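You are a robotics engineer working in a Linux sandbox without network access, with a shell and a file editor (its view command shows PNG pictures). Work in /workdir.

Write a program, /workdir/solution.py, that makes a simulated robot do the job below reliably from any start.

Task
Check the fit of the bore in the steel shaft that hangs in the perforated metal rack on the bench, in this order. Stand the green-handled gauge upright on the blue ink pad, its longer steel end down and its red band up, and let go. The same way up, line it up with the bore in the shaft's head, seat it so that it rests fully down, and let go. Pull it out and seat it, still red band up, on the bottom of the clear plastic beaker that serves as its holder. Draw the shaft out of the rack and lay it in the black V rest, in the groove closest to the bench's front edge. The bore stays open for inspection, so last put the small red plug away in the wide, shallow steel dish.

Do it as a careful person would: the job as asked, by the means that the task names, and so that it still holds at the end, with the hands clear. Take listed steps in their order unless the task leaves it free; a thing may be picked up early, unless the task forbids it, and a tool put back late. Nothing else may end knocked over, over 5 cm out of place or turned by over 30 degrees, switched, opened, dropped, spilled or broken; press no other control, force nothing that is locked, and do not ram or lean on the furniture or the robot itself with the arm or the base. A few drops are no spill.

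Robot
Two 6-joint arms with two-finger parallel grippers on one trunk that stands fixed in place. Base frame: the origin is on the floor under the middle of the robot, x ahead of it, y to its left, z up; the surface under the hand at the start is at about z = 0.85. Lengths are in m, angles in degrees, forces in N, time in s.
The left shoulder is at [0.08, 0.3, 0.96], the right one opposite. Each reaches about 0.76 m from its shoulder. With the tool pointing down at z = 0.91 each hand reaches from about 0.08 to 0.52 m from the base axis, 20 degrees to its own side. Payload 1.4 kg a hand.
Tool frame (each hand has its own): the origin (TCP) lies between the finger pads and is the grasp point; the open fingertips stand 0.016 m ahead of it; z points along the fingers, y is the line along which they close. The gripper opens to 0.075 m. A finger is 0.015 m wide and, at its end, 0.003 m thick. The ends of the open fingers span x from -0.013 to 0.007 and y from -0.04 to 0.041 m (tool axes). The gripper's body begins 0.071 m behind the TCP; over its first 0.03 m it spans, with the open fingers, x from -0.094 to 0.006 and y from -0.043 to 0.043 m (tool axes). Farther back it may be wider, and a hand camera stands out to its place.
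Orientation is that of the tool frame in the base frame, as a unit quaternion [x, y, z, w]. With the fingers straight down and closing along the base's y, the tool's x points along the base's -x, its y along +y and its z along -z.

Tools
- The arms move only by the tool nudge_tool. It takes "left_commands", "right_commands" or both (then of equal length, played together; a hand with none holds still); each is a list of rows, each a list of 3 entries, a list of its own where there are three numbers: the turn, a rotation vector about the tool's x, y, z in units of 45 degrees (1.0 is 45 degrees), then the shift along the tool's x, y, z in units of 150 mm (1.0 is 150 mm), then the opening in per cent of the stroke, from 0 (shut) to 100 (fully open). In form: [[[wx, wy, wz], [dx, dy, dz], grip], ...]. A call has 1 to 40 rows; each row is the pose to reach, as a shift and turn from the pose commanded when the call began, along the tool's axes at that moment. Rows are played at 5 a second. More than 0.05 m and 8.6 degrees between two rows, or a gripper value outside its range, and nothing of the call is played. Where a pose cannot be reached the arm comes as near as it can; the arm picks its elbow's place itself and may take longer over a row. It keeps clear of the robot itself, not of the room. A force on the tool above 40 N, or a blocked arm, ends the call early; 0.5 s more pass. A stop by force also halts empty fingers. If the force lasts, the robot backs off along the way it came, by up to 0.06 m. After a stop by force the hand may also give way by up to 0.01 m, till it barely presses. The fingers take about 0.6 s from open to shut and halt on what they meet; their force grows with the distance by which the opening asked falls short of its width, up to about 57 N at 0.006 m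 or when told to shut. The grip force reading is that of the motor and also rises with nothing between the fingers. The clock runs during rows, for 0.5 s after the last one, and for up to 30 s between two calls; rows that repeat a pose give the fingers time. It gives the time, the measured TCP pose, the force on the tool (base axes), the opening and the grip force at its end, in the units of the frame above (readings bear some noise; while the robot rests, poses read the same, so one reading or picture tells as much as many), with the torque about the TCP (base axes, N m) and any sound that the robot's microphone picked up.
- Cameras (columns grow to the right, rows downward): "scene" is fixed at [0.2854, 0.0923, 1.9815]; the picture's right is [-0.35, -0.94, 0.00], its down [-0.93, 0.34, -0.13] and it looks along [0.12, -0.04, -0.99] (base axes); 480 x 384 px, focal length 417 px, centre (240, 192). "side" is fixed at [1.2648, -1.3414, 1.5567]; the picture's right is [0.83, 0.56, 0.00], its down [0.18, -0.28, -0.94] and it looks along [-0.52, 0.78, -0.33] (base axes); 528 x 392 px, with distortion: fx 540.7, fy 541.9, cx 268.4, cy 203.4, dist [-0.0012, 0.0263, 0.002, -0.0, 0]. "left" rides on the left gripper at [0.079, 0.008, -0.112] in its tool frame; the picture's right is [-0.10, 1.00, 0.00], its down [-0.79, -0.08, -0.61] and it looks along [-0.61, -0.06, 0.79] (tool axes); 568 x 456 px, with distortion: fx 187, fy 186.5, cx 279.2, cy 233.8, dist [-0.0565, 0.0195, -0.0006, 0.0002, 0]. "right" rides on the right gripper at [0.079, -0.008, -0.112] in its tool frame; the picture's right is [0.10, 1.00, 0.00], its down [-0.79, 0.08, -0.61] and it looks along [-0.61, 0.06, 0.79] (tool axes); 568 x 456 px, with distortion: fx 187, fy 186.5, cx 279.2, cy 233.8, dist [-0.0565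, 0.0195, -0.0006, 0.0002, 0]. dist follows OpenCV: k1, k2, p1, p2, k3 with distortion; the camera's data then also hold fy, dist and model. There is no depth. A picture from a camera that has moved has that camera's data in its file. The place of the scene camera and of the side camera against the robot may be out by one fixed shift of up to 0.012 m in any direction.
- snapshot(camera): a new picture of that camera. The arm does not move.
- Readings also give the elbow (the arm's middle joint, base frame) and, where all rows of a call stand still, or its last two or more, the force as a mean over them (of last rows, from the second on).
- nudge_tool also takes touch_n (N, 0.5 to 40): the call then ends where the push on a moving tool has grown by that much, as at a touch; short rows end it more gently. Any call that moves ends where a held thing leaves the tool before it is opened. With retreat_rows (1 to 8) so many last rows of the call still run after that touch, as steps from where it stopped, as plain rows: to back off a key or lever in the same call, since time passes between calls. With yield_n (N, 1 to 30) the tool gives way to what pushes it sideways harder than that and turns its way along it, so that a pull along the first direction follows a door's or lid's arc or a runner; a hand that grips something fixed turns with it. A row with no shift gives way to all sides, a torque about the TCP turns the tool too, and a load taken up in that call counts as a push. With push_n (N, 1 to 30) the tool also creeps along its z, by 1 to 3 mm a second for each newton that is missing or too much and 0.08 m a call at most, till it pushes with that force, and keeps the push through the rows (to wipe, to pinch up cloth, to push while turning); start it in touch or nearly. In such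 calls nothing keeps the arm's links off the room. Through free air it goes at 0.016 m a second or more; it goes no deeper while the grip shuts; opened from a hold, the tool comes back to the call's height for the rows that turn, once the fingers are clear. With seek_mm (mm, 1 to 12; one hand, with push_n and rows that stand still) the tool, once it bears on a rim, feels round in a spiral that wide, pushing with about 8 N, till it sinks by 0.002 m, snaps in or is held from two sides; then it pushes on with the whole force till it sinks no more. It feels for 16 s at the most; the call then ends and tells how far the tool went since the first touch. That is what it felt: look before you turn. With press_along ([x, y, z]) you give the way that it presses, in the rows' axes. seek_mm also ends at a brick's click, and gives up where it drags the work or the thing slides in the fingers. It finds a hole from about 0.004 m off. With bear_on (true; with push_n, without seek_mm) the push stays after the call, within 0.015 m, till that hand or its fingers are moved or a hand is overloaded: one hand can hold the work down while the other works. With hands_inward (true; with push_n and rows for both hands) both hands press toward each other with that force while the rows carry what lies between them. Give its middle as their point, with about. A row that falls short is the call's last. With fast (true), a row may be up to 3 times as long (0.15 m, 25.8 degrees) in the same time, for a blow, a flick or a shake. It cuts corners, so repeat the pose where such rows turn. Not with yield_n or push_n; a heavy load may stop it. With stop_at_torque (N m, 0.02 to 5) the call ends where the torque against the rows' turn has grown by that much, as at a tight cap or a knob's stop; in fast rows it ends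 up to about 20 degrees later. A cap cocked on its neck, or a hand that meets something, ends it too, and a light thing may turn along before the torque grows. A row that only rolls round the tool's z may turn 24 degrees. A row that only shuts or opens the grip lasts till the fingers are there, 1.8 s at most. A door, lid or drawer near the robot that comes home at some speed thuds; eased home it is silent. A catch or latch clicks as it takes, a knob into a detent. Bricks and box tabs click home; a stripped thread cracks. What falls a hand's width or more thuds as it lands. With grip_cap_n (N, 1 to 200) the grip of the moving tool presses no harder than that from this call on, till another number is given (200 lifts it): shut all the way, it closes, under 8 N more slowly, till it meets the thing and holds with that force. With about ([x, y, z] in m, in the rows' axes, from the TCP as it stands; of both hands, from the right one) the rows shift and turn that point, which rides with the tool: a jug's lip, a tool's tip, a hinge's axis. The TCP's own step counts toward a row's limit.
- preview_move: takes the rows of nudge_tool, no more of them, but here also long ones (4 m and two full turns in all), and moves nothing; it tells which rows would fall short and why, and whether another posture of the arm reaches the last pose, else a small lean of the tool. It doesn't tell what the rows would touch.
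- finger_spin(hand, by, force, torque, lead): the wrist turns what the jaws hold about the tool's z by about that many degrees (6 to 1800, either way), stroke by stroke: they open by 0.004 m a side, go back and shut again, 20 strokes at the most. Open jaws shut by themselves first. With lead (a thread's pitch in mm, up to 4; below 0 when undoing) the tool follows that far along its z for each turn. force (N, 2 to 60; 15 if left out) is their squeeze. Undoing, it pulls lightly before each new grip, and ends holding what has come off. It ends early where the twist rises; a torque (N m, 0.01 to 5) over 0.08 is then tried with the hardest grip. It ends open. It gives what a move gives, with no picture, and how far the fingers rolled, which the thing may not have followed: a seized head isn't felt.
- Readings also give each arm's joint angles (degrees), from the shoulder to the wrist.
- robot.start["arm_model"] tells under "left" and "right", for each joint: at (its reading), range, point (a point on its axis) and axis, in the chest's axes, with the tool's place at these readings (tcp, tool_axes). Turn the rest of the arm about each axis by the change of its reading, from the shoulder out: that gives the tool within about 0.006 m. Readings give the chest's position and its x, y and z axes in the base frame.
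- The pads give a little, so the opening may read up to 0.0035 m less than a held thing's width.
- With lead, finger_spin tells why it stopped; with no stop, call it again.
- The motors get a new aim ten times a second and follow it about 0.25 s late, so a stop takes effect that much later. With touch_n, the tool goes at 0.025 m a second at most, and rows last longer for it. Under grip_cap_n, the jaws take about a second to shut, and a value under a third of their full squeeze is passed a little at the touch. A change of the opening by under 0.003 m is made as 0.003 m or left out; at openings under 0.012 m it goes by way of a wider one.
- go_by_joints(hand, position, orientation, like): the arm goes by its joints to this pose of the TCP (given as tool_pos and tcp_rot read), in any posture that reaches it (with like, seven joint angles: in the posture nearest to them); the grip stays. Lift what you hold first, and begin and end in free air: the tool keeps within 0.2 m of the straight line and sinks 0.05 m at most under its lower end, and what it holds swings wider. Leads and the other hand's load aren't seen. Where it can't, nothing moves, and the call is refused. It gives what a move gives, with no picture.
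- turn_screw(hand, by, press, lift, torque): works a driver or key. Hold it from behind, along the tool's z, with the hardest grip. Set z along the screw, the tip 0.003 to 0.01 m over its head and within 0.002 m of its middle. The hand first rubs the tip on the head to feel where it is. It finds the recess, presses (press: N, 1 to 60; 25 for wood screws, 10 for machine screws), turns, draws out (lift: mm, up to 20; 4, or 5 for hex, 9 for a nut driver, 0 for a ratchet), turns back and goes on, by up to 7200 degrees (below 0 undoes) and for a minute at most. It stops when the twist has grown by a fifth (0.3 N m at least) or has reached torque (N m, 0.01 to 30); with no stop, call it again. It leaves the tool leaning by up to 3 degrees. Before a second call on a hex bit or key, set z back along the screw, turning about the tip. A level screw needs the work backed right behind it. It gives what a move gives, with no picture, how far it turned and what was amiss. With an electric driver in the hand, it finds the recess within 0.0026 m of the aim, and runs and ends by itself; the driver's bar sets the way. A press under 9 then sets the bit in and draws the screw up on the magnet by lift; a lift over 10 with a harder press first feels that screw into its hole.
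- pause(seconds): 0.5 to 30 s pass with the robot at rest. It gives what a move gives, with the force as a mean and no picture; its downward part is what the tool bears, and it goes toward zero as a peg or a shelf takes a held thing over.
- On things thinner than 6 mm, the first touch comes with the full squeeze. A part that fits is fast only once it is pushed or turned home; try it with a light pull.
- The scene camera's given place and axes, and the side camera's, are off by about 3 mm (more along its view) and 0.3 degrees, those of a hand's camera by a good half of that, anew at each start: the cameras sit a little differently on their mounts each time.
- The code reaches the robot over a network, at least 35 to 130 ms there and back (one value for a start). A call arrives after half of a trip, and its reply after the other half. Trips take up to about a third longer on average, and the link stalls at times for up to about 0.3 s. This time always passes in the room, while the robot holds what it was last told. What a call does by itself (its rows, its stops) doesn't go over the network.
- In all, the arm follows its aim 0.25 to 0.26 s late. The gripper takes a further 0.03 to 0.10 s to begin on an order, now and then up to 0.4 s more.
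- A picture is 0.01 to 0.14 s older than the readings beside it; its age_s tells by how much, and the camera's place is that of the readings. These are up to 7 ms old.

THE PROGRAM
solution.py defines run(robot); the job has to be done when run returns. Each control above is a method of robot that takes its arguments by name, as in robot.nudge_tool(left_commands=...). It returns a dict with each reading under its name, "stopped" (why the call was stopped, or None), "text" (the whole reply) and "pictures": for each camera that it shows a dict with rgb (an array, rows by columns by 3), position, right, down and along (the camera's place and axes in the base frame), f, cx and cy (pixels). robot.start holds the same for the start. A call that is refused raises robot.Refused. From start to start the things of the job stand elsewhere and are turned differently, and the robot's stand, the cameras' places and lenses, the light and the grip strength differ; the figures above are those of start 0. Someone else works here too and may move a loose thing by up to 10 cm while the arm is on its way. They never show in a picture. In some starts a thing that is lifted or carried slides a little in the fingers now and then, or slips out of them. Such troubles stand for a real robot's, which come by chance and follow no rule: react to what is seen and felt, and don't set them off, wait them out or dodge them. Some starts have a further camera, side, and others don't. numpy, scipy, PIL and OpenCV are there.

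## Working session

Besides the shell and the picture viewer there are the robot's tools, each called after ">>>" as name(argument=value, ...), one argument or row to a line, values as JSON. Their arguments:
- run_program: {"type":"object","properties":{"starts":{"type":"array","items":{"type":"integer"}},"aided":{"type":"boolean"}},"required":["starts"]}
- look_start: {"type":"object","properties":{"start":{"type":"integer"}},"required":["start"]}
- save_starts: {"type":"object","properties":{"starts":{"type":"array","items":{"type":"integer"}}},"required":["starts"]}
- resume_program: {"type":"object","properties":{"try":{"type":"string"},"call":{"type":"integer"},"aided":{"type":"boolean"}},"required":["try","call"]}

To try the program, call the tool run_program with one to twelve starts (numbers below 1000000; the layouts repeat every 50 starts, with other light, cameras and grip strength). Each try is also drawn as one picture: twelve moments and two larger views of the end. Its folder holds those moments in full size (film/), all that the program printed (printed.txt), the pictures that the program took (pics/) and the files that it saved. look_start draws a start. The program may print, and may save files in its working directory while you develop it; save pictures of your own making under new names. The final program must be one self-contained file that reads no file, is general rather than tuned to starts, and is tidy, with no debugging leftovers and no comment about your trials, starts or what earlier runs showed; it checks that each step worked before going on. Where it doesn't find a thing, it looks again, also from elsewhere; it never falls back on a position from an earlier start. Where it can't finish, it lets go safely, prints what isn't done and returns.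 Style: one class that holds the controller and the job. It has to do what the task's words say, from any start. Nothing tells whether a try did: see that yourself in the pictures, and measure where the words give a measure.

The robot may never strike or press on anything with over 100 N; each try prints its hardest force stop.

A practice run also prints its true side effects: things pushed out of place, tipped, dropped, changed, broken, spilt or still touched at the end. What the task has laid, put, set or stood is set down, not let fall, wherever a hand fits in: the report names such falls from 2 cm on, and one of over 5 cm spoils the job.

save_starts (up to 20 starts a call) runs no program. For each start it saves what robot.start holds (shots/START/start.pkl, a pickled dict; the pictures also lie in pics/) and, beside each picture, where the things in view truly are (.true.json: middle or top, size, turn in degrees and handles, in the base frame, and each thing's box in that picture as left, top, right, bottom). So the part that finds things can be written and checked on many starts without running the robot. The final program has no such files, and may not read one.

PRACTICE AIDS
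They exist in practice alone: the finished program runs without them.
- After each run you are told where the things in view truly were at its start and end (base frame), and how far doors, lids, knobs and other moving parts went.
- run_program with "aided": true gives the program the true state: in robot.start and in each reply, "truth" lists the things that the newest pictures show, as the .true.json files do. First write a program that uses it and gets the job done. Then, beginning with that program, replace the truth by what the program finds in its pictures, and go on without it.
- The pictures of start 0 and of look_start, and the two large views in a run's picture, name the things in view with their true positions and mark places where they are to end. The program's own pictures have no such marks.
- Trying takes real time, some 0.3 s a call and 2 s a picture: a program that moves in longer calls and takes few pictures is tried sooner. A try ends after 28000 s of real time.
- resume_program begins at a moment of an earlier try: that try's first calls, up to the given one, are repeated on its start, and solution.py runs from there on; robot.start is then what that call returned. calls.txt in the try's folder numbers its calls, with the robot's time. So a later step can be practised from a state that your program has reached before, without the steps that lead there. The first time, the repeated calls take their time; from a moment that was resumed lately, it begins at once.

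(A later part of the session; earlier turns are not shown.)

```bash
cd /workdir; cat src/d_motion.py src/e_survey.py
```

```text
class Setback(Exception):
    """A step went wrong; the job looks at the bench again and takes it up afresh."""


class BoreCheck:
    """The controller of both arms, and the job."""

    def __init__(self, robot):
        self.robot = robot
        self.readings = robot.start
        self.random = np.random.default_rng(0)
        self.holes = None
        self.scene_fix = np.eye(4)
        self.things = {}
        self.seats = {}
        self.arms = {}
        chest = np.array(robot.start["chest position"])
        for hand, side in HANDS.items():
            self.arms[hand] = Record(
                foot=shift(chest + [0.06, 0.3 * side, 0]), error=ERROR_MEAN.copy(), sightings=[],
                bias=np.zeros(6), drag=np.zeros(6), weight=0.0, opening=STROKE, load=None)
            self.adopt_pose(hand)

    # Where the arms are.

    def read_pose(self, hand):
        """The tool's pose as the motors tell it."""
        pose = shift(self.readings[hand + "_tool_pos"])
        pose[:3, :3] = Rotation.from_quat(self.readings[hand + "_tcp_rot"]).as_matrix()
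        return pose

    def read_joints(self, hand):
        return solve_joints(inverse(self.arms[hand].foot) @ self.read_pose(hand))

    def pose_at(self, hand, joints, error=None):
        """The tool's true pose at these joint readings."""
        error = self.arms[hand].error if error is None else error
        return shift(error[6:9]) @ self.arms[hand].foot @ links(joints + error[:6])[-1]

    def tool(self, hand):
        return self.pose_at(hand, self.read_joints(hand))

    def joints_for(self, hand, pose):
        """The joint readings at which the tool truly has this pose."""
        arm = self.arms[hand]
        return solve_joints(inverse(shift(arm.error[6:9]) @ arm.foot) @ pose) - arm.error[:6]

    @staticmethod
    def slack(joints):
        """How far joint angles stay inside their ranges."""
        return np.minimum(joints - JOINT_LOW, JOINT_HIGH - joints).min(-1)

    def gap(self, hand):
        return self.readings[hand + "_finger_gap"]

    # Moving.

    def command_for(self, hand, joints, lead, weight):
        """The poses to ask for, so that the soft joints come to rest at these angles."""
        frames = links(joints)
        axes = np.stack([frame[..., :3, k] for frame, k in zip(frames, (2, 1, 1, 1, 0, 2))], -2)
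        levers = np.stack([place(frames[-1]) - place(frame) for frame in frames[:6]], -2)
        sag = np.cross(axes, levers)[..., 2] * np.asarray(weight)[..., None] / JOINT_STIFFNESS
        low = JOINT_LOW - 6 * DEG * (np.arange(6) == 2)
        return self.arms[hand].foot @ links(np.clip(joints + lead + sag, low, JOINT_HIGH))[-1]

    def adopt_pose(self, hand):
        """Takes the arm's present pose as its aim."""
        arm = self.arms[hand]
        arm.aim = self.read_joints(hand)
        arm.command = self.command_for(hand, arm.aim, arm.bias + JOINT_DRAG * arm.drag, arm.weight)

    def call(self, control, **arguments):
        reply = getattr(self.robot, control)(**arguments)
        if "left_tool_pos" in reply:
            self.readings = reply
        return reply

    def play(self, paths, weights=None, **options):
        """Plays rows of joint angles, one list for each hand; False if the robot stopped."""
        count = max(map(len, paths.values()))
        plans = {}
        for hand, path in paths.items():
            arm = self.arms[hand]
            path = np.vstack([path] + [path[-1]] * (count - len(path)))
            leads = []
            for step in np.diff(np.vstack([arm.aim, path]), axis=0):
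                arm.drag = np.clip(arm.drag + step / (0.25 * DEG), -1, 1)
                arm.bias = arm.bias * np.exp(-np.abs(step) / (15 * DEG))
                leads.append(arm.bias + JOINT_DRAG * arm.drag)
            weight = (weights or {}).get(hand, arm.weight)
            plans[hand] = self.command_for(hand, path, np.array(leads),
                                           np.linspace(arm.weight, weight, count + 1)[1:])
            arm.aim, arm.weight = path[-1], weight
        for first in range(0, count, 40):
            commands = {}
            for hand, poses in plans.items():
                arm, poses = self.arms[hand], poses[first:first + 40]
                commands[hand + "_commands"] = [
                    [(row[:3] / (45 * DEG)).tolist(), (row[3:] / 0.15).tolist(),
                     float(100 * arm.opening / STROKE)]
                    for row in untwist(inverse(arm.command) @ poses)]
                arm.command = poses[-1]
            reply = self.call("nudge_tool", **commands, **options)
            if reply["stopped"] or any("out of reach" in key for key in reply):
                for hand in plans:
                    self.adopt_pose(hand)
                return False
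        return True

    def pace(self, hand, path, speed):
        """Rows along a way of joint angles, eased at both ends, at a speed in m/s at most."""
        path = np.vstack([self.arms[hand].aim, path])
        marks = np.linspace(0, len(path) - 1, 12 * len(path) - 11)
        path = np.column_stack([np.interp(marks, range(len(path)), column) for column in path.T])
        poses = links(path)[-1]
        steps = untwist(inverse(poses[:-1]) @ poses[1:])
        turning = np.maximum(length(steps[:, :3]), np.abs(np.diff(path, axis=0)).max(1))
        rows = np.r_[0, np.cumsum(np.maximum(length(steps[:, 3:]) / (speed / 5),
                                             turning / min(5.5 * DEG, speed * 0.9)) + 1e-9)]
        count = int(np.ceil(rows[-1])) + (2 if rows[-1] > 2 else 0)
        ease = np.minimum(1, np.minimum(np.arange(1, count + 1), np.arange(count, 0, -1)) / 3)
        marks = np.cumsum(ease) / ease.sum() * rows[-1]
        return np.column_stack([np.interp(marks, rows, column) for column in path.T])

    def move(self, paths, weights=None):
        if not self.play(paths, weights):
            raise Setback(f"a move ended early: {self.readings['stopped'] or 'out of reach'}")

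    def glide(self, hand, poses, speed=0.05):
        """Takes the tool through one or more poses on straight lines."""
        poses = [self.pose_at(hand, self.arms[hand].aim), *np.reshape(poses, (-1, 4, 4))]
        path = self.joints_for(hand, np.vstack([between(first, last, 8)
                                                for first, last in zip(poses, poses[1:])]))
        if self.slack(path).min() < -5 * DEG:
            raise Setback(f"the {hand} arm can't reach")
        self.move({hand: self.pace(hand, path, speed)})

    def bear(self, weights):
        """Lets hands take up or give up weight, in newtons, where they are."""
        self.move({hand: [self.arms[hand].aim] * 5 for hand in weights}, weights)

    def miss(self, hand):
        """How far the tool rests from where it was sent."""
        return place(self.tool(hand)) - place(self.pose_at(hand, self.arms[hand].aim))

    def settle(self, hand, across=0.0015, height=0.004, tries=6):
        """Corrects the command in free air until the tool rests where it was sent."""
        arm = self.arms[hand]
        for _ in range(tries):
            miss, joints = self.miss(hand), self.read_joints(hand)
            if length(miss[:2]) < across and abs(miss[2]) < height:
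                return
            goal, arm.aim = arm.aim, joints
            arm.bias = arm.bias + 0.6 * np.clip(goal - joints, -2 * DEG, 2 * DEG)
            self.move({hand: [goal, goal]})

    def open_to(self, hand, opening):
        """Sets the fingers' opening and gives them time."""
        self.arms[hand].opening = opening
        self.play({hand: [self.arms[hand].aim] * 3})

    def reset_command(self, hand):
        """Makes the robot's idea of the commanded pose agree with the program's."""
        command = self.arms[hand].command
        self.call("go_by_joints", hand=hand, position=place(command).tolist(),
                  orientation=Rotation.from_matrix(command[:3, :3]).as_quat().tolist(),
                  like=list(self.readings[hand + "_joint angles"]))

    # Keeping clear.

    def obstacles(self, ignore=()):
        """The furniture, and the things that no hand holds."""
        solids = [box((-1, -2, 0), (2, 2, BENCH)), box((-1, -0.15, 0), (0.13, 0.15, 3)),
                  box((-1, -0.5, 0), (0.13, 0.5, 0.92))]
        if self.holes is None:
            return solids + [box((0.5, -2, 0), (2, 2, 1.05))]
        (front, right, _), (back, left, _) = self.holes.min(0), self.holes.max(0)
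        solids += [box((front - 0.057, right - 0.06, 0), (back + 0.06, left + 0.06, RACK_TOP)),
                   box((front - 0.057, right - 0.085, 0), (back, right, BENCH + 0.012)),
                   box((front - 0.075, left + 0.07, 0), (2, 2, 0.96)),
                   box((front + 0.02, left + 0.09, 0), (2, 2, 1.5)),
                   box((front + 0.18, -2, 0), (2, right, 1.0))]
        held = [arm.load.name for arm in self.arms.values() if arm.load]
        for name, pose in self.things.items():
            if name not in held and name not in ignore:
                solids += solids_of(name, pose)
        return solids

    def balls(self, hand, joints, gap, load=None):
        arm = self.arms[hand]
        if load:
            load = balls_of(load.name, inverse(load.grip))
        centres, radii = arm_balls(joints + arm.error[:6], gap, load)
        return centres + place(arm.foot) + arm.error[6:9], radii

    def clearance(self, hand, joints, gap, solids, load=None, other=True):
        """The room that an arm has at each set of joint angles; the fingertips need less."""
        centres, radii = self.balls(hand, joints, gap, load)
        room = np.min([distance_to(solid, centres) for solid in solids], 0)
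        if other:
            arm = self.arms[OTHER[hand]]
            others, sizes = self.balls(OTHER[hand], self.read_joints(OTHER[hand]),
                                       self.gap(OTHER[hand]), arm.load if other == "laden" else None)
            room = np.minimum(room, apart(centres, others, sizes))
        return ((room - radii) / np.clip(radii / 0.009, 0.3, 1)).min(-1)

    def route(self, hand, goal):
        """Joint angles that lead round all obstacles to the goal."""
        arm, solids = self.arms[hand], self.obstacles()

        def room(joints):
            return self.clearance(hand, joints, self.gap(hand), solids, arm.load, "laden")

        ends = np.array([arm.aim, goal])
        at_ends = room(ends) - 0.003

        def free(joints):
            allowed = at_ends + 0.06 * np.abs(joints[:, None] - ends).max(-1)
            return room(joints) > np.minimum(allowed.min(1), 0.025)

        for scatter in (0.2, 0.35, 0.5):
            share = np.clip(self.random.uniform(-0.3, 1.3, (120, 1)), 0, 1)
            nodes = ends[0] + share * (ends[1] - ends[0]) + scatter * self.random.random((120, 1)) \
                * (self.random.standard_normal((120, 6)) * 0.7 + [0, -1, -0.7, 0.7, 0, 0])
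            nodes = nodes[self.slack(nodes) > 0]
            nodes = np.vstack([ends, nodes[free(nodes)]])
            spans = length((nodes[:, None] - nodes) * [1, 1, 0.8, 0.5, 0.4, 0.25])
            queue, reached = [(0.0, 0.0, (0,))], set()
            while queue:
                _, cost, path = heapq.heappop(queue)
                if path[-1] in reached:
                    continue
                if len(path) > 1:
                    first, last = nodes[list(path[-2:])]
                    count = 2 + int(np.abs(last - first).max() / (1.5 * DEG))
                    if not free(np.linspace(first, last, count)).all():
                        continue
                if path[-1] == 1:
                    return nodes[list(path[1:])]
                reached.add(path[-1])
                for node in set(range(len(nodes))) - reached:
                    further = cost + spans[path[-1], node] + 0.05
                    heapq.heappush(queue, (further + spans[node, 1], further, path + (node,)))
        raise Setback(f"the {hand} arm has no free way")

    def travel(self, hand, pose):
        """Takes the tool to a pose by a free way."""
        speed = 0.1 if self.arms[hand].load else 0.16
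        self.move({hand: self.pace(hand, self.route(hand, self.joints_for(hand, pose)), speed)})

    def park(self, hand):
        side = HANDS[hand]
        pose = aim([0.28, 0.56 * side, 1.15], 50 * DEG * side, 45 * DEG)
        if length(place(self.tool(hand)) - place(pose)) > 0.04:
            self.travel(hand, pose)

    # Looking.

    def look(self, camera):
        """A new picture, with the camera's true pose as far as it is known."""
        view = new_view(self.call("snapshot", camera=camera)["pictures"][camera])
        view.camera = camera
        if camera in HANDS:
            view.joints = self.read_joints(camera)
            view.mount = inverse(self.arms[camera].foot @ links(view.joints)[-1]) @ view.pose
            view.pose = view.mount
            for side in (1, -1):
                finger = (FINGER_HULL + [0, self.gap(camera) / 2, 0]) * [1, side, 1]
                cv2.fillConvexPoly(view.free, cv2.convexHull(
                    project(view, finger).astype(np.int32)), 0)
            view.free[int(project(view, np.array(BODY_EDGE))[1]):] = 0
            view.pose = self.camera_pose(view, self.arms[camera].error)
        else:
            view.pose = self.scene_fix @ view.pose
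        for hand in set(HANDS) - {camera}:
            centres, radii = self.balls(hand, self.read_joints(hand), self.gap(hand))
            depths = np.maximum((centres - place(view.pose)) @ axis_of(view.pose), 0.03)
            for pixel, size in zip(project(view, centres), radii / depths * view.focal[0]):
                cv2.circle(view.free, (int(pixel[0]), int(pixel[1])), int(1.15 * size + 2), 0, -1)
        for hand, arm in self.arms.items():
            if arm.load:
                self.things[arm.load.name] = self.tool(hand) @ inverse(arm.load.grip)
        return view

    def camera_pose(self, view, error):
        return self.pose_at(view.camera, view.joints, error) @ view.mount @ twist(error[9:])

    def sight(self, view):
        """Fixes a hand's view on the rack's holes and calibrates that arm with it."""
        arm = self.arms[view.camera]
        spread = np.r_[[DEG] * 3, [0.004] * 3] * (3.0, 1.5, 0.7)[min(len(arm.sightings), 2)]
        pivot = place(self.pose_at(view.camera, view.joints))
        pose, quality = sight_rack(view, self.holes, pivot, spread)
        if quality < 0.3:
            return False
        view.pose = pose
        arm.sightings.append(Record(camera=view.camera, joints=view.joints, mount=view.mount,
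                                    pose=pose))

        def misses(error):
            return np.concatenate(
                [untwist(inverse(seen.pose) @ self.camera_pose(seen, error)) / SIGHTING_SPREAD
                 for seen in arm.sightings] + [(error - ERROR_MEAN) / ERROR_SPREAD])
        arm.error = least_squares(misses, arm.error, x_scale=ERROR_SPREAD, loss="soft_l1",
                                  f_scale=2).x
        return True

    def wake(self):
        """Raises both hands, finds the rack and calibrates the cameras on it."""
        self.play({hand: self.pace(hand, self.joints_for(
            hand, lift(np.linspace(0.01, 0.08, 8)) @ self.tool(hand)), 0.1) for hand in HANDS})
        for waypoint in ([0.36, 0.3, 1.1, 0], [0.28, 0.56, 1.15, 50 * DEG]):
            self.play({hand: self.pace(hand, [self.joints_for(hand, aim(
                np.multiply(waypoint[:3], [1, side, 1]), waypoint[3] * side, 45 * DEG))], 0.16)
                for hand, side in HANDS.items()})
        for hand in HANDS:
            self.reset_command(hand)
        view = self.look("scene")
        self.holes, _ = find_rack(view)
        pose, quality = sight_rack(view, self.holes, place(view.pose), SCENE_SPREAD)
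        self.scene_fix = pose @ inverse(view.pose)
        view.pose = pose
        views = [view]
        for hand in HANDS:
            views += self.calibrate(hand)
        return views

    def calibrate(self, hand):
        """Shows a hand's camera the rack from several sides."""
        side, foot = HANDS[hand], place(self.arms[hand].foot)
        bearing = np.arctan2(*(self.holes[:6].mean(0) + [0.08, 0, 0] - foot)[1::-1])
        views = []
        for reach, height, swing, yaw, pitch, roll in CALIBRATION_STOPS:
            swing = bearing + side * swing * DEG
            point = [foot[0] + reach * np.cos(swing), foot[1] + reach * np.sin(swing), height]
            self.travel(hand, aim(point, swing + side * yaw * DEG, pitch * DEG, side * roll * DEG))
            self.play({hand: [self.arms[hand].aim]})
            views.append(self.look(hand))
            self.sight(views[-1])
        self.park(hand)
        return views

    # Finding things.

    def model_of(self, name):
        """A thing's model, without what the rack and the other things hide of it."""
        low, high = self.holes.min(0) - RACK_MARGIN, self.holes.max(0) + RACK_MARGIN
        screens = [box((low[0], low[1], 0), high)]
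        for other, pose in self.things.items():
            if other not in (name, "beaker", "pad", "rest"):
                screens += solids_of(other, pose)
        return thing_model(name, screens)

    def track(self, name, views, spread, pivot=None):
        """Corrects a thing's pose within a spread (turns, then shifts); False if it isn't there."""
        pose = self.things[name]
        if pivot is None:
            pivot = shift(place(pose @ lift(SHAPES[name][-1][1] / 2 if name in SHAPES else 0)))
        pose, quality = fit(self.model_of(name), views, pose, pivot,
                            np.multiply(spread, [DEG] * 3 + [0.001] * 3))
        if quality > CERTAINTY[name]:
            self.things[name] = pose
        return quality > CERTAINTY[name]

    def locate(self, name, views):
        """Searches the pictures for a thing on the bench, or for the shaft in the rack."""
        model = self.model_of(name)
        if name == "shaft":
            guesses = shift(self.holes - [0, 0, SHAPES["shaft"][5][0]])
            merits = [agreement(terms_of(model, views, guess), guess[None], 1.5, 4.0)[0]
                      for guess in guesses]
            guesses, spread = guesses[np.argsort(merits)[-2:]], [0, 0, 0, 0.001, 0.001, 0]
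        else:
            guesses = [resting(name, *spot) for spot in scour(name, views, *WORK_AREA)]
            spread = [0, 0, 10 * DEG * (name in ("gauge", "pad")), 0.004, 0.004, 0]
        pose, quality = max((fit(model, views, guess, shift(place(guess)), spread)
                             for guess in guesses), key=lambda found: found[1])
        if quality > CERTAINTY[name]:
            self.things[name], self.seats[name] = pose, "rack" if name == "shaft" else "bench"
        return quality > CERTAINTY[name]

    def watch(self, hand, point):
        """Takes an empty hand to where its camera sees a point, from the other hand's side."""
        yaw, pitch, far = combinations(np.arange(-120, 121, 10) * DEG, np.arange(0, 71, 10) * DEG,
                                       (0.08, 0.12, 0.16, 0.22))
        poses = aim(point, yaw, pitch) @ shift(np.c_[-0.04 + 0 * far, 0 * far, -far])
        joints = self.joints_for(hand, poses)
        room = self.clearance(hand, joints, self.gap(hand), self.obstacles(), other="laden")
        sideways = np.abs(axis_of(poses) @ self.tool(OTHER[hand])[:3, 1])
        merit = np.where((self.slack(joints) > 3 * DEG) & (room > 0.035), sideways - 2 * far, -9)
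        if merit.max() > -9:
            self.travel(hand, poses[merit.argmax()])
```

```bash
cd /workdir; cat src/f_plan.py src/g_job.py; cat dev/dbg.py; cat dev/build.py; cat solution.py
```

```text
    # Choosing grips.

    def stances(self, hand, name, grips, site, limit=3000):
        """The ways in which a hand can serve a site, cheapest first.

        Each is a grip's number, that grip spun about the thing's axis, and a cost.
        """
        number, spin = combinations(np.flatnonzero(np.isfinite(grips.cost)),
                                    np.arange(0, 360, 7.5) * DEG)
        holds = turn("z", spin) @ grips.poses[number]
        poses = np.concatenate([[site.path[0] @ holds @ lift(-BACK_OFF)],
                                site.path[:, None] @ holds])
        joints = self.joints_for(hand, poses)
        slack = self.slack(joints).min(0)
        swing = np.abs(np.diff(joints, axis=0)).max((0, 2))
        cost = (site.cost + (7 * DEG / (np.maximum(slack, 0) + 3 * DEG)) ** 2
                + (swing / (30 * DEG)) ** 2 + (poses[1, :, 2, 1] / 0.5) ** 2
                + 0.3 * (joints[1, :, 4] / (60 * DEG)) ** 2)
        if site.kind == "bore":
            cost += np.maximum(grips.lean[number] / (30 * DEG) - 1, 0)
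        solids = self.obstacles(ignore=[name])
        chosen = np.flatnonzero((slack > 0) & (swing < 45 * DEG))
        tips = carry(poses[1, chosen], np.array([(-0.003, 0, 0.012), (-0.044, 0, -0.1)]))
        chosen = chosen[np.min([distance_to(solid, tips) for solid in solids], (0, 2)) > 0.002]
        chosen = chosen[np.argsort((cost + grips.cost[number])[chosen])[:limit]]
        joints = joints[:, chosen]
        gap = np.minimum(grips.width[number[chosen]] + site.spare, STROKE)
        room = np.minimum(
            self.clearance(hand, joints[[0, 1, -1]], gap, solids, other=False).min(0),
            self.clearance(hand, joints[1], gap, solids_of(name, site.path[0]), other=False))
        cost = cost[chosen] + (0.012 / np.maximum(room, 1e-4)) ** 2
        order = np.argsort(cost)
        order = order[room[order] > 0.004]
        return Record(number=number[chosen][order], holds=holds[chosen][order], cost=cost[order],
                      joints=joints[:, order], gap=gap[order])

    def best_stances(self, hand, name, grips, sites):
        """For each grip the cheapest stance at any of the sites, and the costs of these."""
        best, costs = {}, np.full(len(grips.cost), np.inf)
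        for site in sites:
            found = self.stances(hand, name, grips, site)
            for number, first in zip(*np.unique(found.number, return_index=True)):
                if found.cost[first] < costs[number]:
                    costs[number] = found.cost[first]
                    best[number] = Record(hand=hand, site=site, hold=found.holds[first],
                                          width=grips.width[number], lean=grips.lean[number],
                                          gap=found.gap[first])
        return best, costs

    def holder(self, name):
        return next((hand for hand, arm in self.arms.items()
                     if arm.load and arm.load.name == name), None)

    def sources(self, hand, name):
        """The sites that stand for the place where a thing rests now."""
        if self.seats[name] == "rack":
            return rack_sites(self.things[name], place(self.arms[hand].foot))
        return [site_at(self.seats[name], self.things[name])]

    def plan(self, name, target):
        """The stances that bring a thing to a target: two, or four with a change of hands."""
        grips, holder = grips_of(name), self.holder(name)
        if holder:
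            load = self.arms[holder].load
            held = Record(poses=load.grip, width=load.width, cost=0.0, height=load.grip[2, 3],
                          lean=load.lean)
            grips = Record(**{key: np.insert(values, 0, vars(held)[key], 0)
                              for key, values in vars(grips).items()})
            takes = {hand: ({0: None}, np.where((np.arange(len(grips.cost)) == 0)
                                                & (hand == holder), 0, np.inf)) for hand in HANDS}
        else:
            takes = {hand: self.best_stances(hand, name, grips, self.sources(hand, name))
                     for hand in HANDS}
        puts = {hand: self.best_stances(hand, name, grips, [target]) for hand in HANDS}
        plans = []
        for hand in HANDS:
            total = grips.cost + takes[hand][1] + puts[hand][1]
            if np.isfinite(total.min()):
                number = total.argmin()
                plans.append((total.min(), [takes[hand][0][number], puts[hand][0][number]]))
        for hand in HANDS if name != "plug" else ():
            costs = [grips.cost + takes[hand][1], grips.cost + puts[OTHER[hand]][1]]
            bound = min([cost for cost, _ in plans], default=np.inf) - HANDOVER_COST
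            for cost, numbers, stances in self.handovers(hand, name, grips, costs, bound):
                plans.append((cost + HANDOVER_COST, [takes[hand][0][numbers[0]], *stances,
                                                     puts[OTHER[hand]][0][numbers[1]]]))
        return min(plans, key=lambda plan: plan[0], default=(np.inf, None))[1]

    def handovers(self, giver, name, grips, costs, bound):
        """Ways to pass a thing to the other hand, given what each grip costs either hand."""
        hands, middle = (giver, OTHER[giver]), SHAPES[name][-1][1] / 2
        for point in HANDOVER_POINTS if costs[0].min() + costs[1].min() < bound else ():
            site = Record(kind="air", path=(shift(point) @ lift(-middle))[None], spare=0.04, cost=0)
            sides = [self.stances(hand, name, Record(**{**vars(grips), "cost": cost}), site, 1000)
                     for hand, cost in zip(hands, costs)]
            first, second = combinations(*(np.arange(len(side.cost)) for side in sides))
            numbers = sides[0].number[first], sides[1].number[second]
            spacing = np.abs(grips.height[numbers[0]] - grips.height[numbers[1]])
            total = (sides[0].cost[first] + sides[1].cost[second] + costs[0][numbers[0]]
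                     + costs[1][numbers[1]] + (0.04 / (spacing + 1e-3)) ** 4)
            order = np.argsort(total)[:4000]
            for pairs in np.array_split(order[total[order] < bound], 10):
                (ours, sizes), (theirs, _) = (
                    self.balls(hand, side.joints[1, index[pairs]], side.gap[index[pairs]])
                    for hand, side, index in zip(hands, sides, (first, second)))
                room = (apart(ours, theirs, sizes) - sizes).min(-1)
                if (room > 0.012).any():
                    rated = np.where(room > 0.012, total[pairs] + (0.02 / room) ** 2, np.inf)
                    pair, bound = pairs[rated.argmin()], rated.min()
                    yield bound, [number[pair] for number in numbers], [
                        Record(hand=hand, site=site, hold=side.holds[index[pair]],
                               width=grips.width[number[pair]], lean=grips.lean[number[pair]],
                               gap=side.gap[index[pair]])
                        for hand, side, index, number in zip(hands, sides, (first, second), numbers)]
                    break

    # Handling things.

    def target(self, kind):
        return site_at(kind, self.things[SEATS[kind].bearer] @ SEATS[kind].pose)

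    def spun(self, stance):
        """The present grip, spun about the thing's axis to face as the stance does."""
        grip = self.arms[stance.hand].load.grip
        spin = np.arctan2(*stance.hold[1::-1, 1]) - np.arctan2(*grip[1::-1, 1])
        return turn("z", spin) @ grip

    def measure_load(self, hand, views):
        """Finds how the thing really sits in the fingers."""
        load = self.arms[hand].load
        if not self.track(load.name, views, (0.7, 5, 0.7, 5, 1.5, 4), self.tool(hand)):
            raise Setback(f"the {load.name} isn't seen in the {hand} hand")
        load.grip = inverse(self.things[load.name]) @ self.tool(hand)

    def back_off(self, hand):
        self.glide(hand, self.pose_at(hand, self.arms[hand].aim) @ lift(-BACK_OFF), 0.06)

    def grasp(self, name, stance):
        """Goes to a thing, looks at it again from there, and shuts the fingers on it."""
        hand, arm, kind = stance.hand, self.arms[stance.hand], stance.site.kind
        before, arm.opening = self.things[name], stance.gap
        hold = inverse(before) @ stance.site.path[0] @ stance.hold if kind != "air" else stance.hold
        if kind == "air":
            spin = np.arctan2(*(inverse(before) @ stance.site.path[0])[1::-1, 0])
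            hold = turn("z", spin) @ stance.hold
        self.travel(hand, before @ hold @ lift(-BACK_OFF))
        self.settle(hand)
        lying = abs(before[2, 2]) < 0.5
        spread = {"air": (2, 2, 0, 4, 4, 3), "beaker": (3, 3, 0, 5, 5, 1)}.get(
            kind, (0, 0, 4 * lying, 5, 5, 1))
        if not self.track(name, [self.look(hand)], spread):
            raise Setback(f"the {name} isn't where it was")
        self.glide(hand, [self.things[name] @ hold @ lift(-0.02), self.things[name] @ hold], 0.04)
        self.settle(hand, 0.002, 0.003, 2)
        self.open_to(hand, 0.0)
        if abs(self.gap(hand) - stance.width) > 0.006:
            self.open_to(hand, stance.gap)
            self.back_off(hand)
            raise Setback(f"the fingers missed the {name}")
        tool = self.tool(hand)
        pose = inverse(tool) @ self.things[name]
        if kind in ("bench", "pad", "beaker"):
            pose[1, 3] = 0
        arm.load = Record(name=name, grip=inverse(pose), width=stance.width, lean=stance.lean)

    def take(self, name, stance):
        """Takes a thing from where it rests and lifts it clear."""
        hand = stance.hand
        self.park(OTHER[hand])
        self.grasp(name, stance)
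        self.bear({hand: WEIGHTS[name]})
        way_out = stance.site.path[1:] @ inverse(stance.site.path[0])
        self.glide(hand, way_out @ self.pose_at(hand, self.arms[hand].aim), 0.04)
        self.seats[name] = None
        self.measure_load(hand, [self.look(hand)])

    def hand_over(self, name, giving, taking):
        """Passes a thing from one hand to the other."""
        giver, taker = giving.hand, taking.hand
        self.travel(giver, giving.site.path[0] @ self.spun(giving))
        self.settle(giver)
        self.measure_load(giver, [self.look(giver), self.look("scene")])
        self.grasp(name, taking)
        self.bear({giver: 0.0, taker: WEIGHTS[name]})
        self.arms[giver].load = None
        self.open_to(giver, giving.gap)
        self.back_off(giver)
        self.park(giver)
        self.measure_load(taker, [self.look(taker)])

    def put(self, name, stance):
        """Lines a held thing up over its seat, sets it down and lets go."""
        hand, arm, kind = stance.hand, self.arms[stance.hand], stance.site.kind
        above = lift(np.array([0.03, 0.015, 0.0])) @ stance.site.path[-1] @ self.spun(stance)
        self.travel(hand, above[np.argmax(self.slack(self.joints_for(hand, above)) > 0)])
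        cameras = [hand, "scene"]
        if kind == "bore":
            self.watch(OTHER[hand], place(stance.site.path[-1]) + [0, 0, 0.02])
            cameras.append(OTHER[hand])
        for attempt in range(4):
            self.settle(hand, 0.001 if kind == "bore" else 0.003)
            views = [self.look(camera) for camera in cameras]
            if kind == "bore":
                self.sight(views[-1])
            self.measure_load(hand, views)
            bearer = SEATS[kind].bearer
            spread = (0, 0, 0, 0.7, 0.7, 0) if kind == "bore" else (0, 0, 2 * (kind == "pad"), 4, 4, 0)
            if not self.track(bearer, views, spread) and kind in ("pad", "beaker", "dish"):
                raise Setback(f"the {bearer} isn't where it was")
            path = self.target(kind).path
            off = inverse(path[-1]) @ self.things[name]
            tilt = np.arccos(min(off[2, 2], 1))
            if attempt and length(off[:2, 3]) < (0.0015 if kind == "bore" else 0.005) and tilt < 1.5 * DEG:
                break
            self.glide(hand, path[-1] @ self.spun(stance))
        self.glide(hand, path[0] @ self.spun(stance), 0.03)
        self.bear({hand: -2.0})
        self.look(hand)
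        self.bear({hand: 0.0})
        self.things[name], self.seats[name], arm.load = path[0], kind, None
        self.open_to(hand, stance.gap)
        self.back_off(hand)
        views = [self.look(camera) for camera in cameras]
        self.track(name, views, (3, 3, 0, 4, 4, 4))

    def bring(self, name, kind):
        """Brings a thing to a seat."""
        if not self.holder(name):
            self.take(name, self.plan(name, self.target(kind))[0])
        stances = self.plan(name, self.target(kind))
        if len(stances) == 4:
            self.hand_over(name, *stances[1:3])
            stances = self.plan(name, self.target(kind))
        self.put(name, stances[-1])

    def work(self):
        views = self.wake()
        for name in CERTAINTY:
            self.locate(name, views)
        for name, kind, words in STEPS:
            self.bring(name, kind)
        for hand in HANDS:
            self.park(hand)
import sys,time,pickle
sys.path.insert(0,'/workdir/dev')
import job
from job import *
from cam import truth
np.set_printoptions(precision=4,suppress=True,linewidth=200)
def mm(v): return (np.asarray(v)*1e3).round(1)
def dg(v): return (np.asarray(v)/DEG).round(2)
class Dbg(BoreCheck):
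    def __init__(s,robot,log=True):
        if log: sys.stdout=open('log.txt','w',buffering=1)
        s.n=0; s.T={}; s.t0=time.time(); s.ncall=0; s.verbose=True
        if 'truth' in robot.start: s.T.update(truth(robot.start['truth']))
        super().__init__(robot)
    def call(s,control,**k):
        t=time.time(); o=super().call(control,**k); s.ncall+=1
        if o.get('truth'): s.T.update(truth(o['truth']))
        if control!='snapshot' and s.verbose:
            for h in HANDS:
                if h+'_commands' in k or k.get('hand')==h:
                    a=s.arms[h]; q=s.read_joints(h)
                    print('   #%d t%.1f %s n%d'%(s.ncall,o['time'],h[0],len(k.get(h+'_commands',[]))),'at',mm(place(s.tool(h))),'miss',mm(place(links(q)[-1])-place(links(a.aim)[-1])),'dq',dg(q-a.aim),'F',o[h+'_ft_force'],'gap %.1f'%(1e3*s.gap(h)),o['stopped'] or '',[v for kk,v in o.items() if 'reach' in kk] or '','%.1fs'%(time.time()-t))
        return o
    def look(s,camera):
        v=super().look(camera); s.keep(v); return v
    def keep(s,v):
        v.n=s.n; d=dict(vars(v)); d['fields']={}; d['T']=dict(s.T); d['holes']=s.holes; d['things']=pickle.loads(pickle.dumps(s.things)); d['read']={k:x for k,x in s.readings.items() if k not in('pictures','truth','text')}
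        d['tools']={h:s.tool(h) for h in HANDS}; d['loads']={h:s.arms[h].load for h in HANDS}
        pickle.dump(d,open('v%03d_%s.pkl'%(s.n,v.camera),'wb')); print('   #%d look'%s.ncall,s.n,v.camera); s.n+=1
    def sight(s,v):
        p0=v.pose; ok=super().sight(v); e=s.arms[v.camera].error
        d=untwist(inverse(p0)@v.pose); r=untwist(inverse(s.camera_pose(v,e))@v.pose)
        print('   sight',ok,'change',dg(d[:3]),mm(d[3:]),'resid',dg(r[:3]),mm(r[3:]),'err',dg(e[:6]),mm(e[6:9]),dg(e[9:12]),mm(e[12:]))
        if ok:
            f='v%03d_%s.pkl'%(v.n,v.camera); x=pickle.load(open(f,'rb')); x['pose0']=x['pose']; x['pose']=v.pose; pickle.dump(x,open(f,'wb'))
        return ok
    def rel(s,name):
        t=s.T.get(TN[name]); 
        if t is None or 'bore0' not in vars(s): return ''
        p=s.things[name]; c=place(p@lift(MID.get(name,0))); e=c-t['c']-s.bore0
        if name in('pad','beaker','dish','rest'): e[2]=0
        return 'err %s tilt %.1f true %s'%(mm(e),np.arccos(np.clip(p[2,2],-1,1))/DEG,t.get('tilt'))
    def track(s,name,views,spread,pivot=None):
        p0=s.things[name]; ok=super().track(name,views,spread,pivot); d=untwist(inverse(p0)@s.things[name]); p=s.things[name]
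        print(' track',name,[v.n for v in views],ok,'q %.2f'%LAST[1],'moved',mm(place(p)-place(p0)),dg(d[:2]),s.rel(name))
        pickle.dump((name,[v.n for v in views],p0,LAST[0],dict(s.things)),open('t%03d_%s.pkl'%(views[-1].n,name),'wb')); return ok
    def locate(s,name,views):
        if 'bore0' not in vars(s) and 'bore' in s.T: s.bore0=np.r_[(s.holes[2]-s.T['bore']['c'])[:2],0]
        ok=super().locate(name,views); print(' locate',name,ok,mm(place(s.things[name])) if ok else '',s.rel(name) if ok else ''); return ok
    def plan(s,name,target):
        t=time.time(); P=super().plan(name,target); print('PLAN',name,target.kind,' | '.join(desc(s,x) for x in P if x) if P else None,'%.1fs'%(time.time()-t)); return P
for m in ['grasp','take','hand_over','put','watch','park','bear','back_off','settle','travel','recover']:
    def wrap(m):
        def f(s,*a,**k):
            print('  >',m,*[x for x in a if isinstance(x,(str,dict))]); return getattr(BoreCheck,m)(s,*a,**k)
        return f
    setattr(Dbg,m,wrap(m))
TN={'gauge':'green plug gauge','plug':'red bore plug','pad':'ink pad_top','beaker':'plastic beaker','dish':'steel parts dish','rest':'black V rest front groove_top','shaft':'steel shaft'}
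MID={'gauge':0.0685,'shaft':0.09,'plug':0.017}
LAST=[None,0]; _fit=job.fit
def _lfit(*a,**k):
    r=_fit(*a,**k); LAST[:]=r; return r
job.fit=_lfit
def desc(J,st):
    p=st.site.path[0]@st.hold; q=J.joints_for(st.hand,p); pitch=np.arcsin(-p[2,2])
    return '%s:%s g%3.0f l%4.0f p%3.0f q5%4.0f q6%4.0f'%(st.hand[0],st.site.kind,1e3*st.hold[2,3],st.lean/DEG,pitch/DEG,q[4]/DEG,q[5]/DEG)
def loadview(f): return Record(**pickle.load(open(f,'rb')))
import glob
def build():
    s=''.join(open(f).read() for f in sorted(glob.glob('/workdir/src/[a-z]_*.py')))
    open('/workdir/dev/job.py','w').write(s); return s
if __name__=='__main__': build()
import sys,os; sys.path.insert(0,'/workdir/dev')
from dbg import *
import traceback
def run(robot):
    J=Dbg(robot); print({k:v for k,v in os.environ.items() if 'THREAD' in k})
    try: J.work()
    except Exception: print(traceback.format_exc())
```

```bash
cd /workdir; ls dev runs; cat dev/cam.py dev/show.py dev/tshow.py; cat dev/t_plan.py; ls runs/012_start21 | head -80
```

```text
dev:
__pycache__
build.py
cam.py
dbg.py
fit.py
job.py
kin.py
lib.py
meas.py
mont.py
rackfit.py
sheet.py
show.py
sum_plan.py
t_dim.py
t_find.py
t_g.py
t_pad.py
t_plan.py
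t_rack.py
t_rest.py
t_scene.py
table.py
tshow.py

runs:
004_start0
005_start0
006_start0
007_start0
007_start1
007_start3
008_start0
009_start0
010_start0
011_start12
011_start21
011_start3
011_start38
012_start21
012_start3
import numpy as np, cv2, pickle, json, glob
from lib import *
class Cam:
    def __init__(s,pic):
        s.rgb=np.asarray(pic['rgb']); s.p=np.array(pic['position'],float)
        s.R=Rot.from_matrix(np.array([pic['right'],pic['down'],pic['along']]).T).as_matrix()
        s.fx=pic['f']; s.fy=pic.get('fy',pic['f']); s.cx=pic['cx']; s.cy=pic['cy']; s.dist=np.array(pic.get('dist',np.zeros(5)),float)
        s.K=np.array([[s.fx,0,s.cx],[0,s.fy,s.cy],[0,0,1.]])
    def proj(s,P,off=-0.5):
        c=(np.asarray(P,float)-s.p)@s.R
        z=np.maximum(c[...,2],1e-6); x=c[...,0]/z; y=c[...,1]/z; r2=x*x+y*y
        k1,k2,p1,p2,k3=s.dist; f=1+r2*(k1+r2*(k2+r2*k3))
        xd=x*f+2*p1*x*y+p2*(r2+2*x*x); yd=y*f+p1*(r2+2*y*y)+2*p2*x*y
        return np.stack([s.fx*xd+s.cx+off,s.fy*yd+s.cy+off],-1)
    def ray(s,uv,off=-0.5):
        uv=np.asarray(uv,float)-off; n=cv2.undistortPointsIter(uv.reshape(-1,1,2),s.K,s.dist,None,None,(3,30,1e-9)).reshape(-1,2)
        d=np.c_[n,np.ones(len(n))]@s.R.T; d/=np.linalg.norm(d,axis=1)[:,None]
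        return d.reshape(uv.shape[:-1]+(3,))
    def on(s,uv,z):
        d=s.ray(uv); return s.p+d*((z-s.p[2])/d[...,2])[...,None]
    def ortho(s,z,x0,x1,y0,y1,res):
        # rows: x falling, cols: y falling
        X,Y=np.meshgrid(np.arange(x1,x0,-res),np.arange(y1,y0,-res),indexing='ij')
        uv=s.proj(np.stack([X,Y,np.full_like(X,z)],-1)).astype(np.float32)
        return cv2.remap(s.rgb,uv[...,0],uv[...,1],cv2.INTER_CUBIC)
def start(s):
    d=pickle.load(open(f'/workdir/shots/{s}/start.pkl','rb')); T={}
    for f in glob.glob(f'/workdir/shots/{s}/pics/*.true.json'):
        T.update(truth(json.load(open(f))['things']))
    return d,T
def truth(things):
    T={}
    for t in things:
        n=t['name']+('_top' if 'top' in t else '')
        if n.startswith('shaft bore'): n='bore'
        t=dict(t); t['c']=np.array(t.get('centre',t.get('top'))); T[n]=t
    return T
def save(f,rgb): cv2.imwrite(f,np.ascontiguousarray(rgb[...,::-1]))
import sys; sys.path.insert(0,'/workdir/dev')
from dbg import *
from mont import mont
def save(f,rgb): cv2.imwrite(f,np.ascontiguousarray(rgb[...,::-1]))
def canvas(v,s=1.5,mask=False):
    im=v.rgb.copy()
    if mask: im[v.free==0]=im[v.free==0]*0.6+np.array([90,0,0])
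    return cv2.resize(im,None,fx=s,fy=s,interpolation=cv2.INTER_CUBIC)
def dots(im,uv,s,col=(0,255,0),r=0.7):
    for p in np.reshape(uv,(-1,2)):
        if abs(p).max()<3000: cv2.circle(im,tuple(np.int32(((p+0.5)*s-0.5)*8)),int(r*8),col,-1,cv2.LINE_AA,3)
def finish(im,v,s,txt='',crop=(0,330,60,500)):
    if v.camera in HANDS: im=np.ascontiguousarray(im[int(crop[0]*s):int(crop[1]*s),int(crop[2]*s):int(crop[3]*s)][::-1,::-1])
    cv2.putText(im,'%s %s %s'%(getattr(v,'n',''),v.camera,txt),(5,20),0,0.6,(255,255,0),2); return im
if __name__=='__main__':
    run,cols,s=sys.argv[1],int(sys.argv[2]),float(sys.argv[3]); import glob; ims=[]
    for n in sys.argv[4:]:
        v=loadview(glob.glob('/workdir/runs/%s*/v%03d_*.pkl'%(run,int(n)))[0]); ims.append(finish(canvas(v,s),v,s))
    save('/workdir/v/a.png',mont(ims,cols))
def plane(v,o,u,w,ur,wr,res=0.0004,grid=0.02):
    U,V=np.meshgrid(np.arange(ur[0],ur[1],res),np.arange(wr[1],wr[0],-res))
    uv=project(v,np.array(o)+U[...,None]*np.array(u)+V[...,None]*np.array(w)); im=cv2.remap(v.rgb,uv,None,cv2.INTER_CUBIC)
    for g in np.arange(np.ceil(ur[0]/grid)*grid,ur[1],grid):
        x=int(round((g-ur[0])/res)); im[::6,min(x,im.shape[1]-1)]=(255,255,0); cv2.putText(im,'%d'%round(g*1e3),(x+2,12),0,0.4,(255,0,255),1)
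    for g in np.arange(np.ceil(wr[0]/grid)*grid,wr[1],grid):
        y=int(round((wr[1]-g)/res)); im[min(y,im.shape[0]-1),::6]=(255,255,0); cv2.putText(im,'%d'%round(g*1e3),(2,y-2),0,0.4,(255,0,255),1)
    return im
from show import *
import glob
def tview(run,specs,s=2.2,half=105):
    ims=[]
    for sp in specs:
        f=glob.glob('/workdir/runs/%s/t%03d_%s*.pkl'%(run,int(sp.split(':')[0]),(sp+':').split(':')[1]))[0]
        name,ns,p0,p1,things=pickle.load(open(f,'rb'))
        for n in ns:
            v=loadview(glob.glob('/workdir/runs/%s/v%03d_*.pkl'%(run,n))[0])
            class R: start=v.read
            J=BoreCheck(R); J.holes=v.holes; J.things=things; model=J.model_of(name); k=s*(2.5 if v.camera=='scene' else 1)
            im=canvas(v,k)
            for t in terms_of(model,[v],p1): dots(im,trace(t,p1[None])[0],k,(0,255,0) if t.directions is not None else (255,255,0),0.7)
            c=project(v,place(p1@lift(MID.get(name,0.02)))[None])[0]; c=np.clip(c,half*s/k,np.array(v.rgb.shape[1::-1])-half*s/k)
            im=cv2.getRectSubPix(im,(int(2*half*s),)*2,tuple(float(a) for a in c*k)); im=im if v.camera=='scene' else np.ascontiguousarray(im[::-1,::-1])
            cv2.putText(im,'%d %s %s'%(n,v.camera,name),(5,20),0,0.6,(255,255,0),2); ims.append(im)
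    return ims
if __name__=='__main__':
    ims=[]
    for a in sys.argv[2:]:
        run,sp=a.split('/'); ims+=tview(run,sp.split(','))
    save('/workdir/v/a.png',mont(ims,int(sys.argv[1])))
from show import *
from cam import start
from t_find import TN
LAID=shift([0,0.004,0.0385])@turn('x',np.pi/2)@lift(-0.09)
def world(s):
    d,T=start(s)
    class R: start=d
    J=BoreCheck(R); b=T['bore']['c']
    grid=np.c_[tuple(combinations(range(4),range(6)))]*HOLE_PITCH; J.holes=np.c_[grid-grid[2]+b[:2],np.full(24,RACK_TOP)]
    import pickle
    for n,k in TN.items():
        if k in T:
            c=T[k]['c']; J.things[n]=resting(n,c[0],c[1],T[k]['yaw']*DEG if n=='pad' else 0)
        else: print('missing',s,n)
    J.things['shaft']=shift([b[0],b[1],0.858]); return J
def desc(J,st):
    p=st.site.path[0]@st.hold; q=J.joints_for(st.hand,p); z=inverse(st.hold)
    lean=np.arctan2(-st.hold[2,2],-st.hold[2,0]); pitch=np.arcsin(-p[2,2])
    return '%s:%s g%3.0f l%4.0f p%3.0f q5%4.0f q6%4.0f'%(st.hand[0],st.site.kind,1e3*st.hold[2,3],lean/DEG,pitch/DEG,q[4]/DEG,q[5]/DEG)
if __name__=='__main__':
  for s in eval(sys.argv[1]):
    J=world(s); th=J.things; t=time.time()
    sites=[site_at('bench',th['gauge'],0.04),site_at('pad',th['pad']@lift(PAD_TOP),0.03),site_at('bore',th['shaft']@lift(0.141),0.052),site_at('beaker',th['beaker']@lift(0.004),0.096)]
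    jobs=[('gauge',{h:[a] for h in HANDS},b) for a,b in zip(sites,sites[1:])]
    jobs+=[('shaft',{h:rack_sites(th['shaft'],place(J.arms[h].foot)) for h in HANDS},site_at('rest',th['rest']@LAID,0.04,0.015)),('plug',{h:[site_at('bench',th['plug'],0.04,0.026)] for h in HANDS},site_at('dish',th['dish']@lift(0.003),0.055,0.02))]
    print(s,mm(place(th['shaft'])[:2]))
    for name,src,dst in jobs:
        t=time.time(); c,P=J.plan(name,src,dst); th[name]=dst.path[0]
        print('   %5.1f %.1fs'%(c,time.time()-t),' | '.join(desc(J,x) for x in P) if P else 'NONE', P[0].site.cost if P and name=='shaft' else '')
calls.txt
film
film.png
log.txt
pics
printed.txt
solution.py
t009_gauge.pkl
t010_gauge.pkl
t012_gauge.pkl
t012_pad.pkl
t014_gauge.pkl
t014_pad.pkl
t017_gauge.pkl
t018_gauge.pkl
t019_gauge.pkl
t022_gauge.pkl
t022_shaft.pkl
t025_gauge.pkl
t025_shaft.pkl
t029_gauge.pkl
t030_gauge.pkl
v000_scene.pkl
v001_left.pkl
v002_left.pkl
v003_left.pkl
v004_left.pkl
v005_right.pkl
v006_right.pkl
v007_right.pkl
v008_right.pkl
v009_right.pkl
v010_right.pkl
v011_right.pkl
v012_scene.pkl
v013_right.pkl
v014_scene.pkl
v015_right.pkl
v016_right.pkl
v017_scene.pkl
v018_right.pkl
v019_right.pkl
v020_right.pkl
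v021_scene.pkl
v022_left.pkl
v023_right.pkl
v024_scene.pkl
v025_left.pkl
v026_right.pkl
v027_right.pkl
v028_scene.pkl
v029_left.pkl
v030_right.pkl
```

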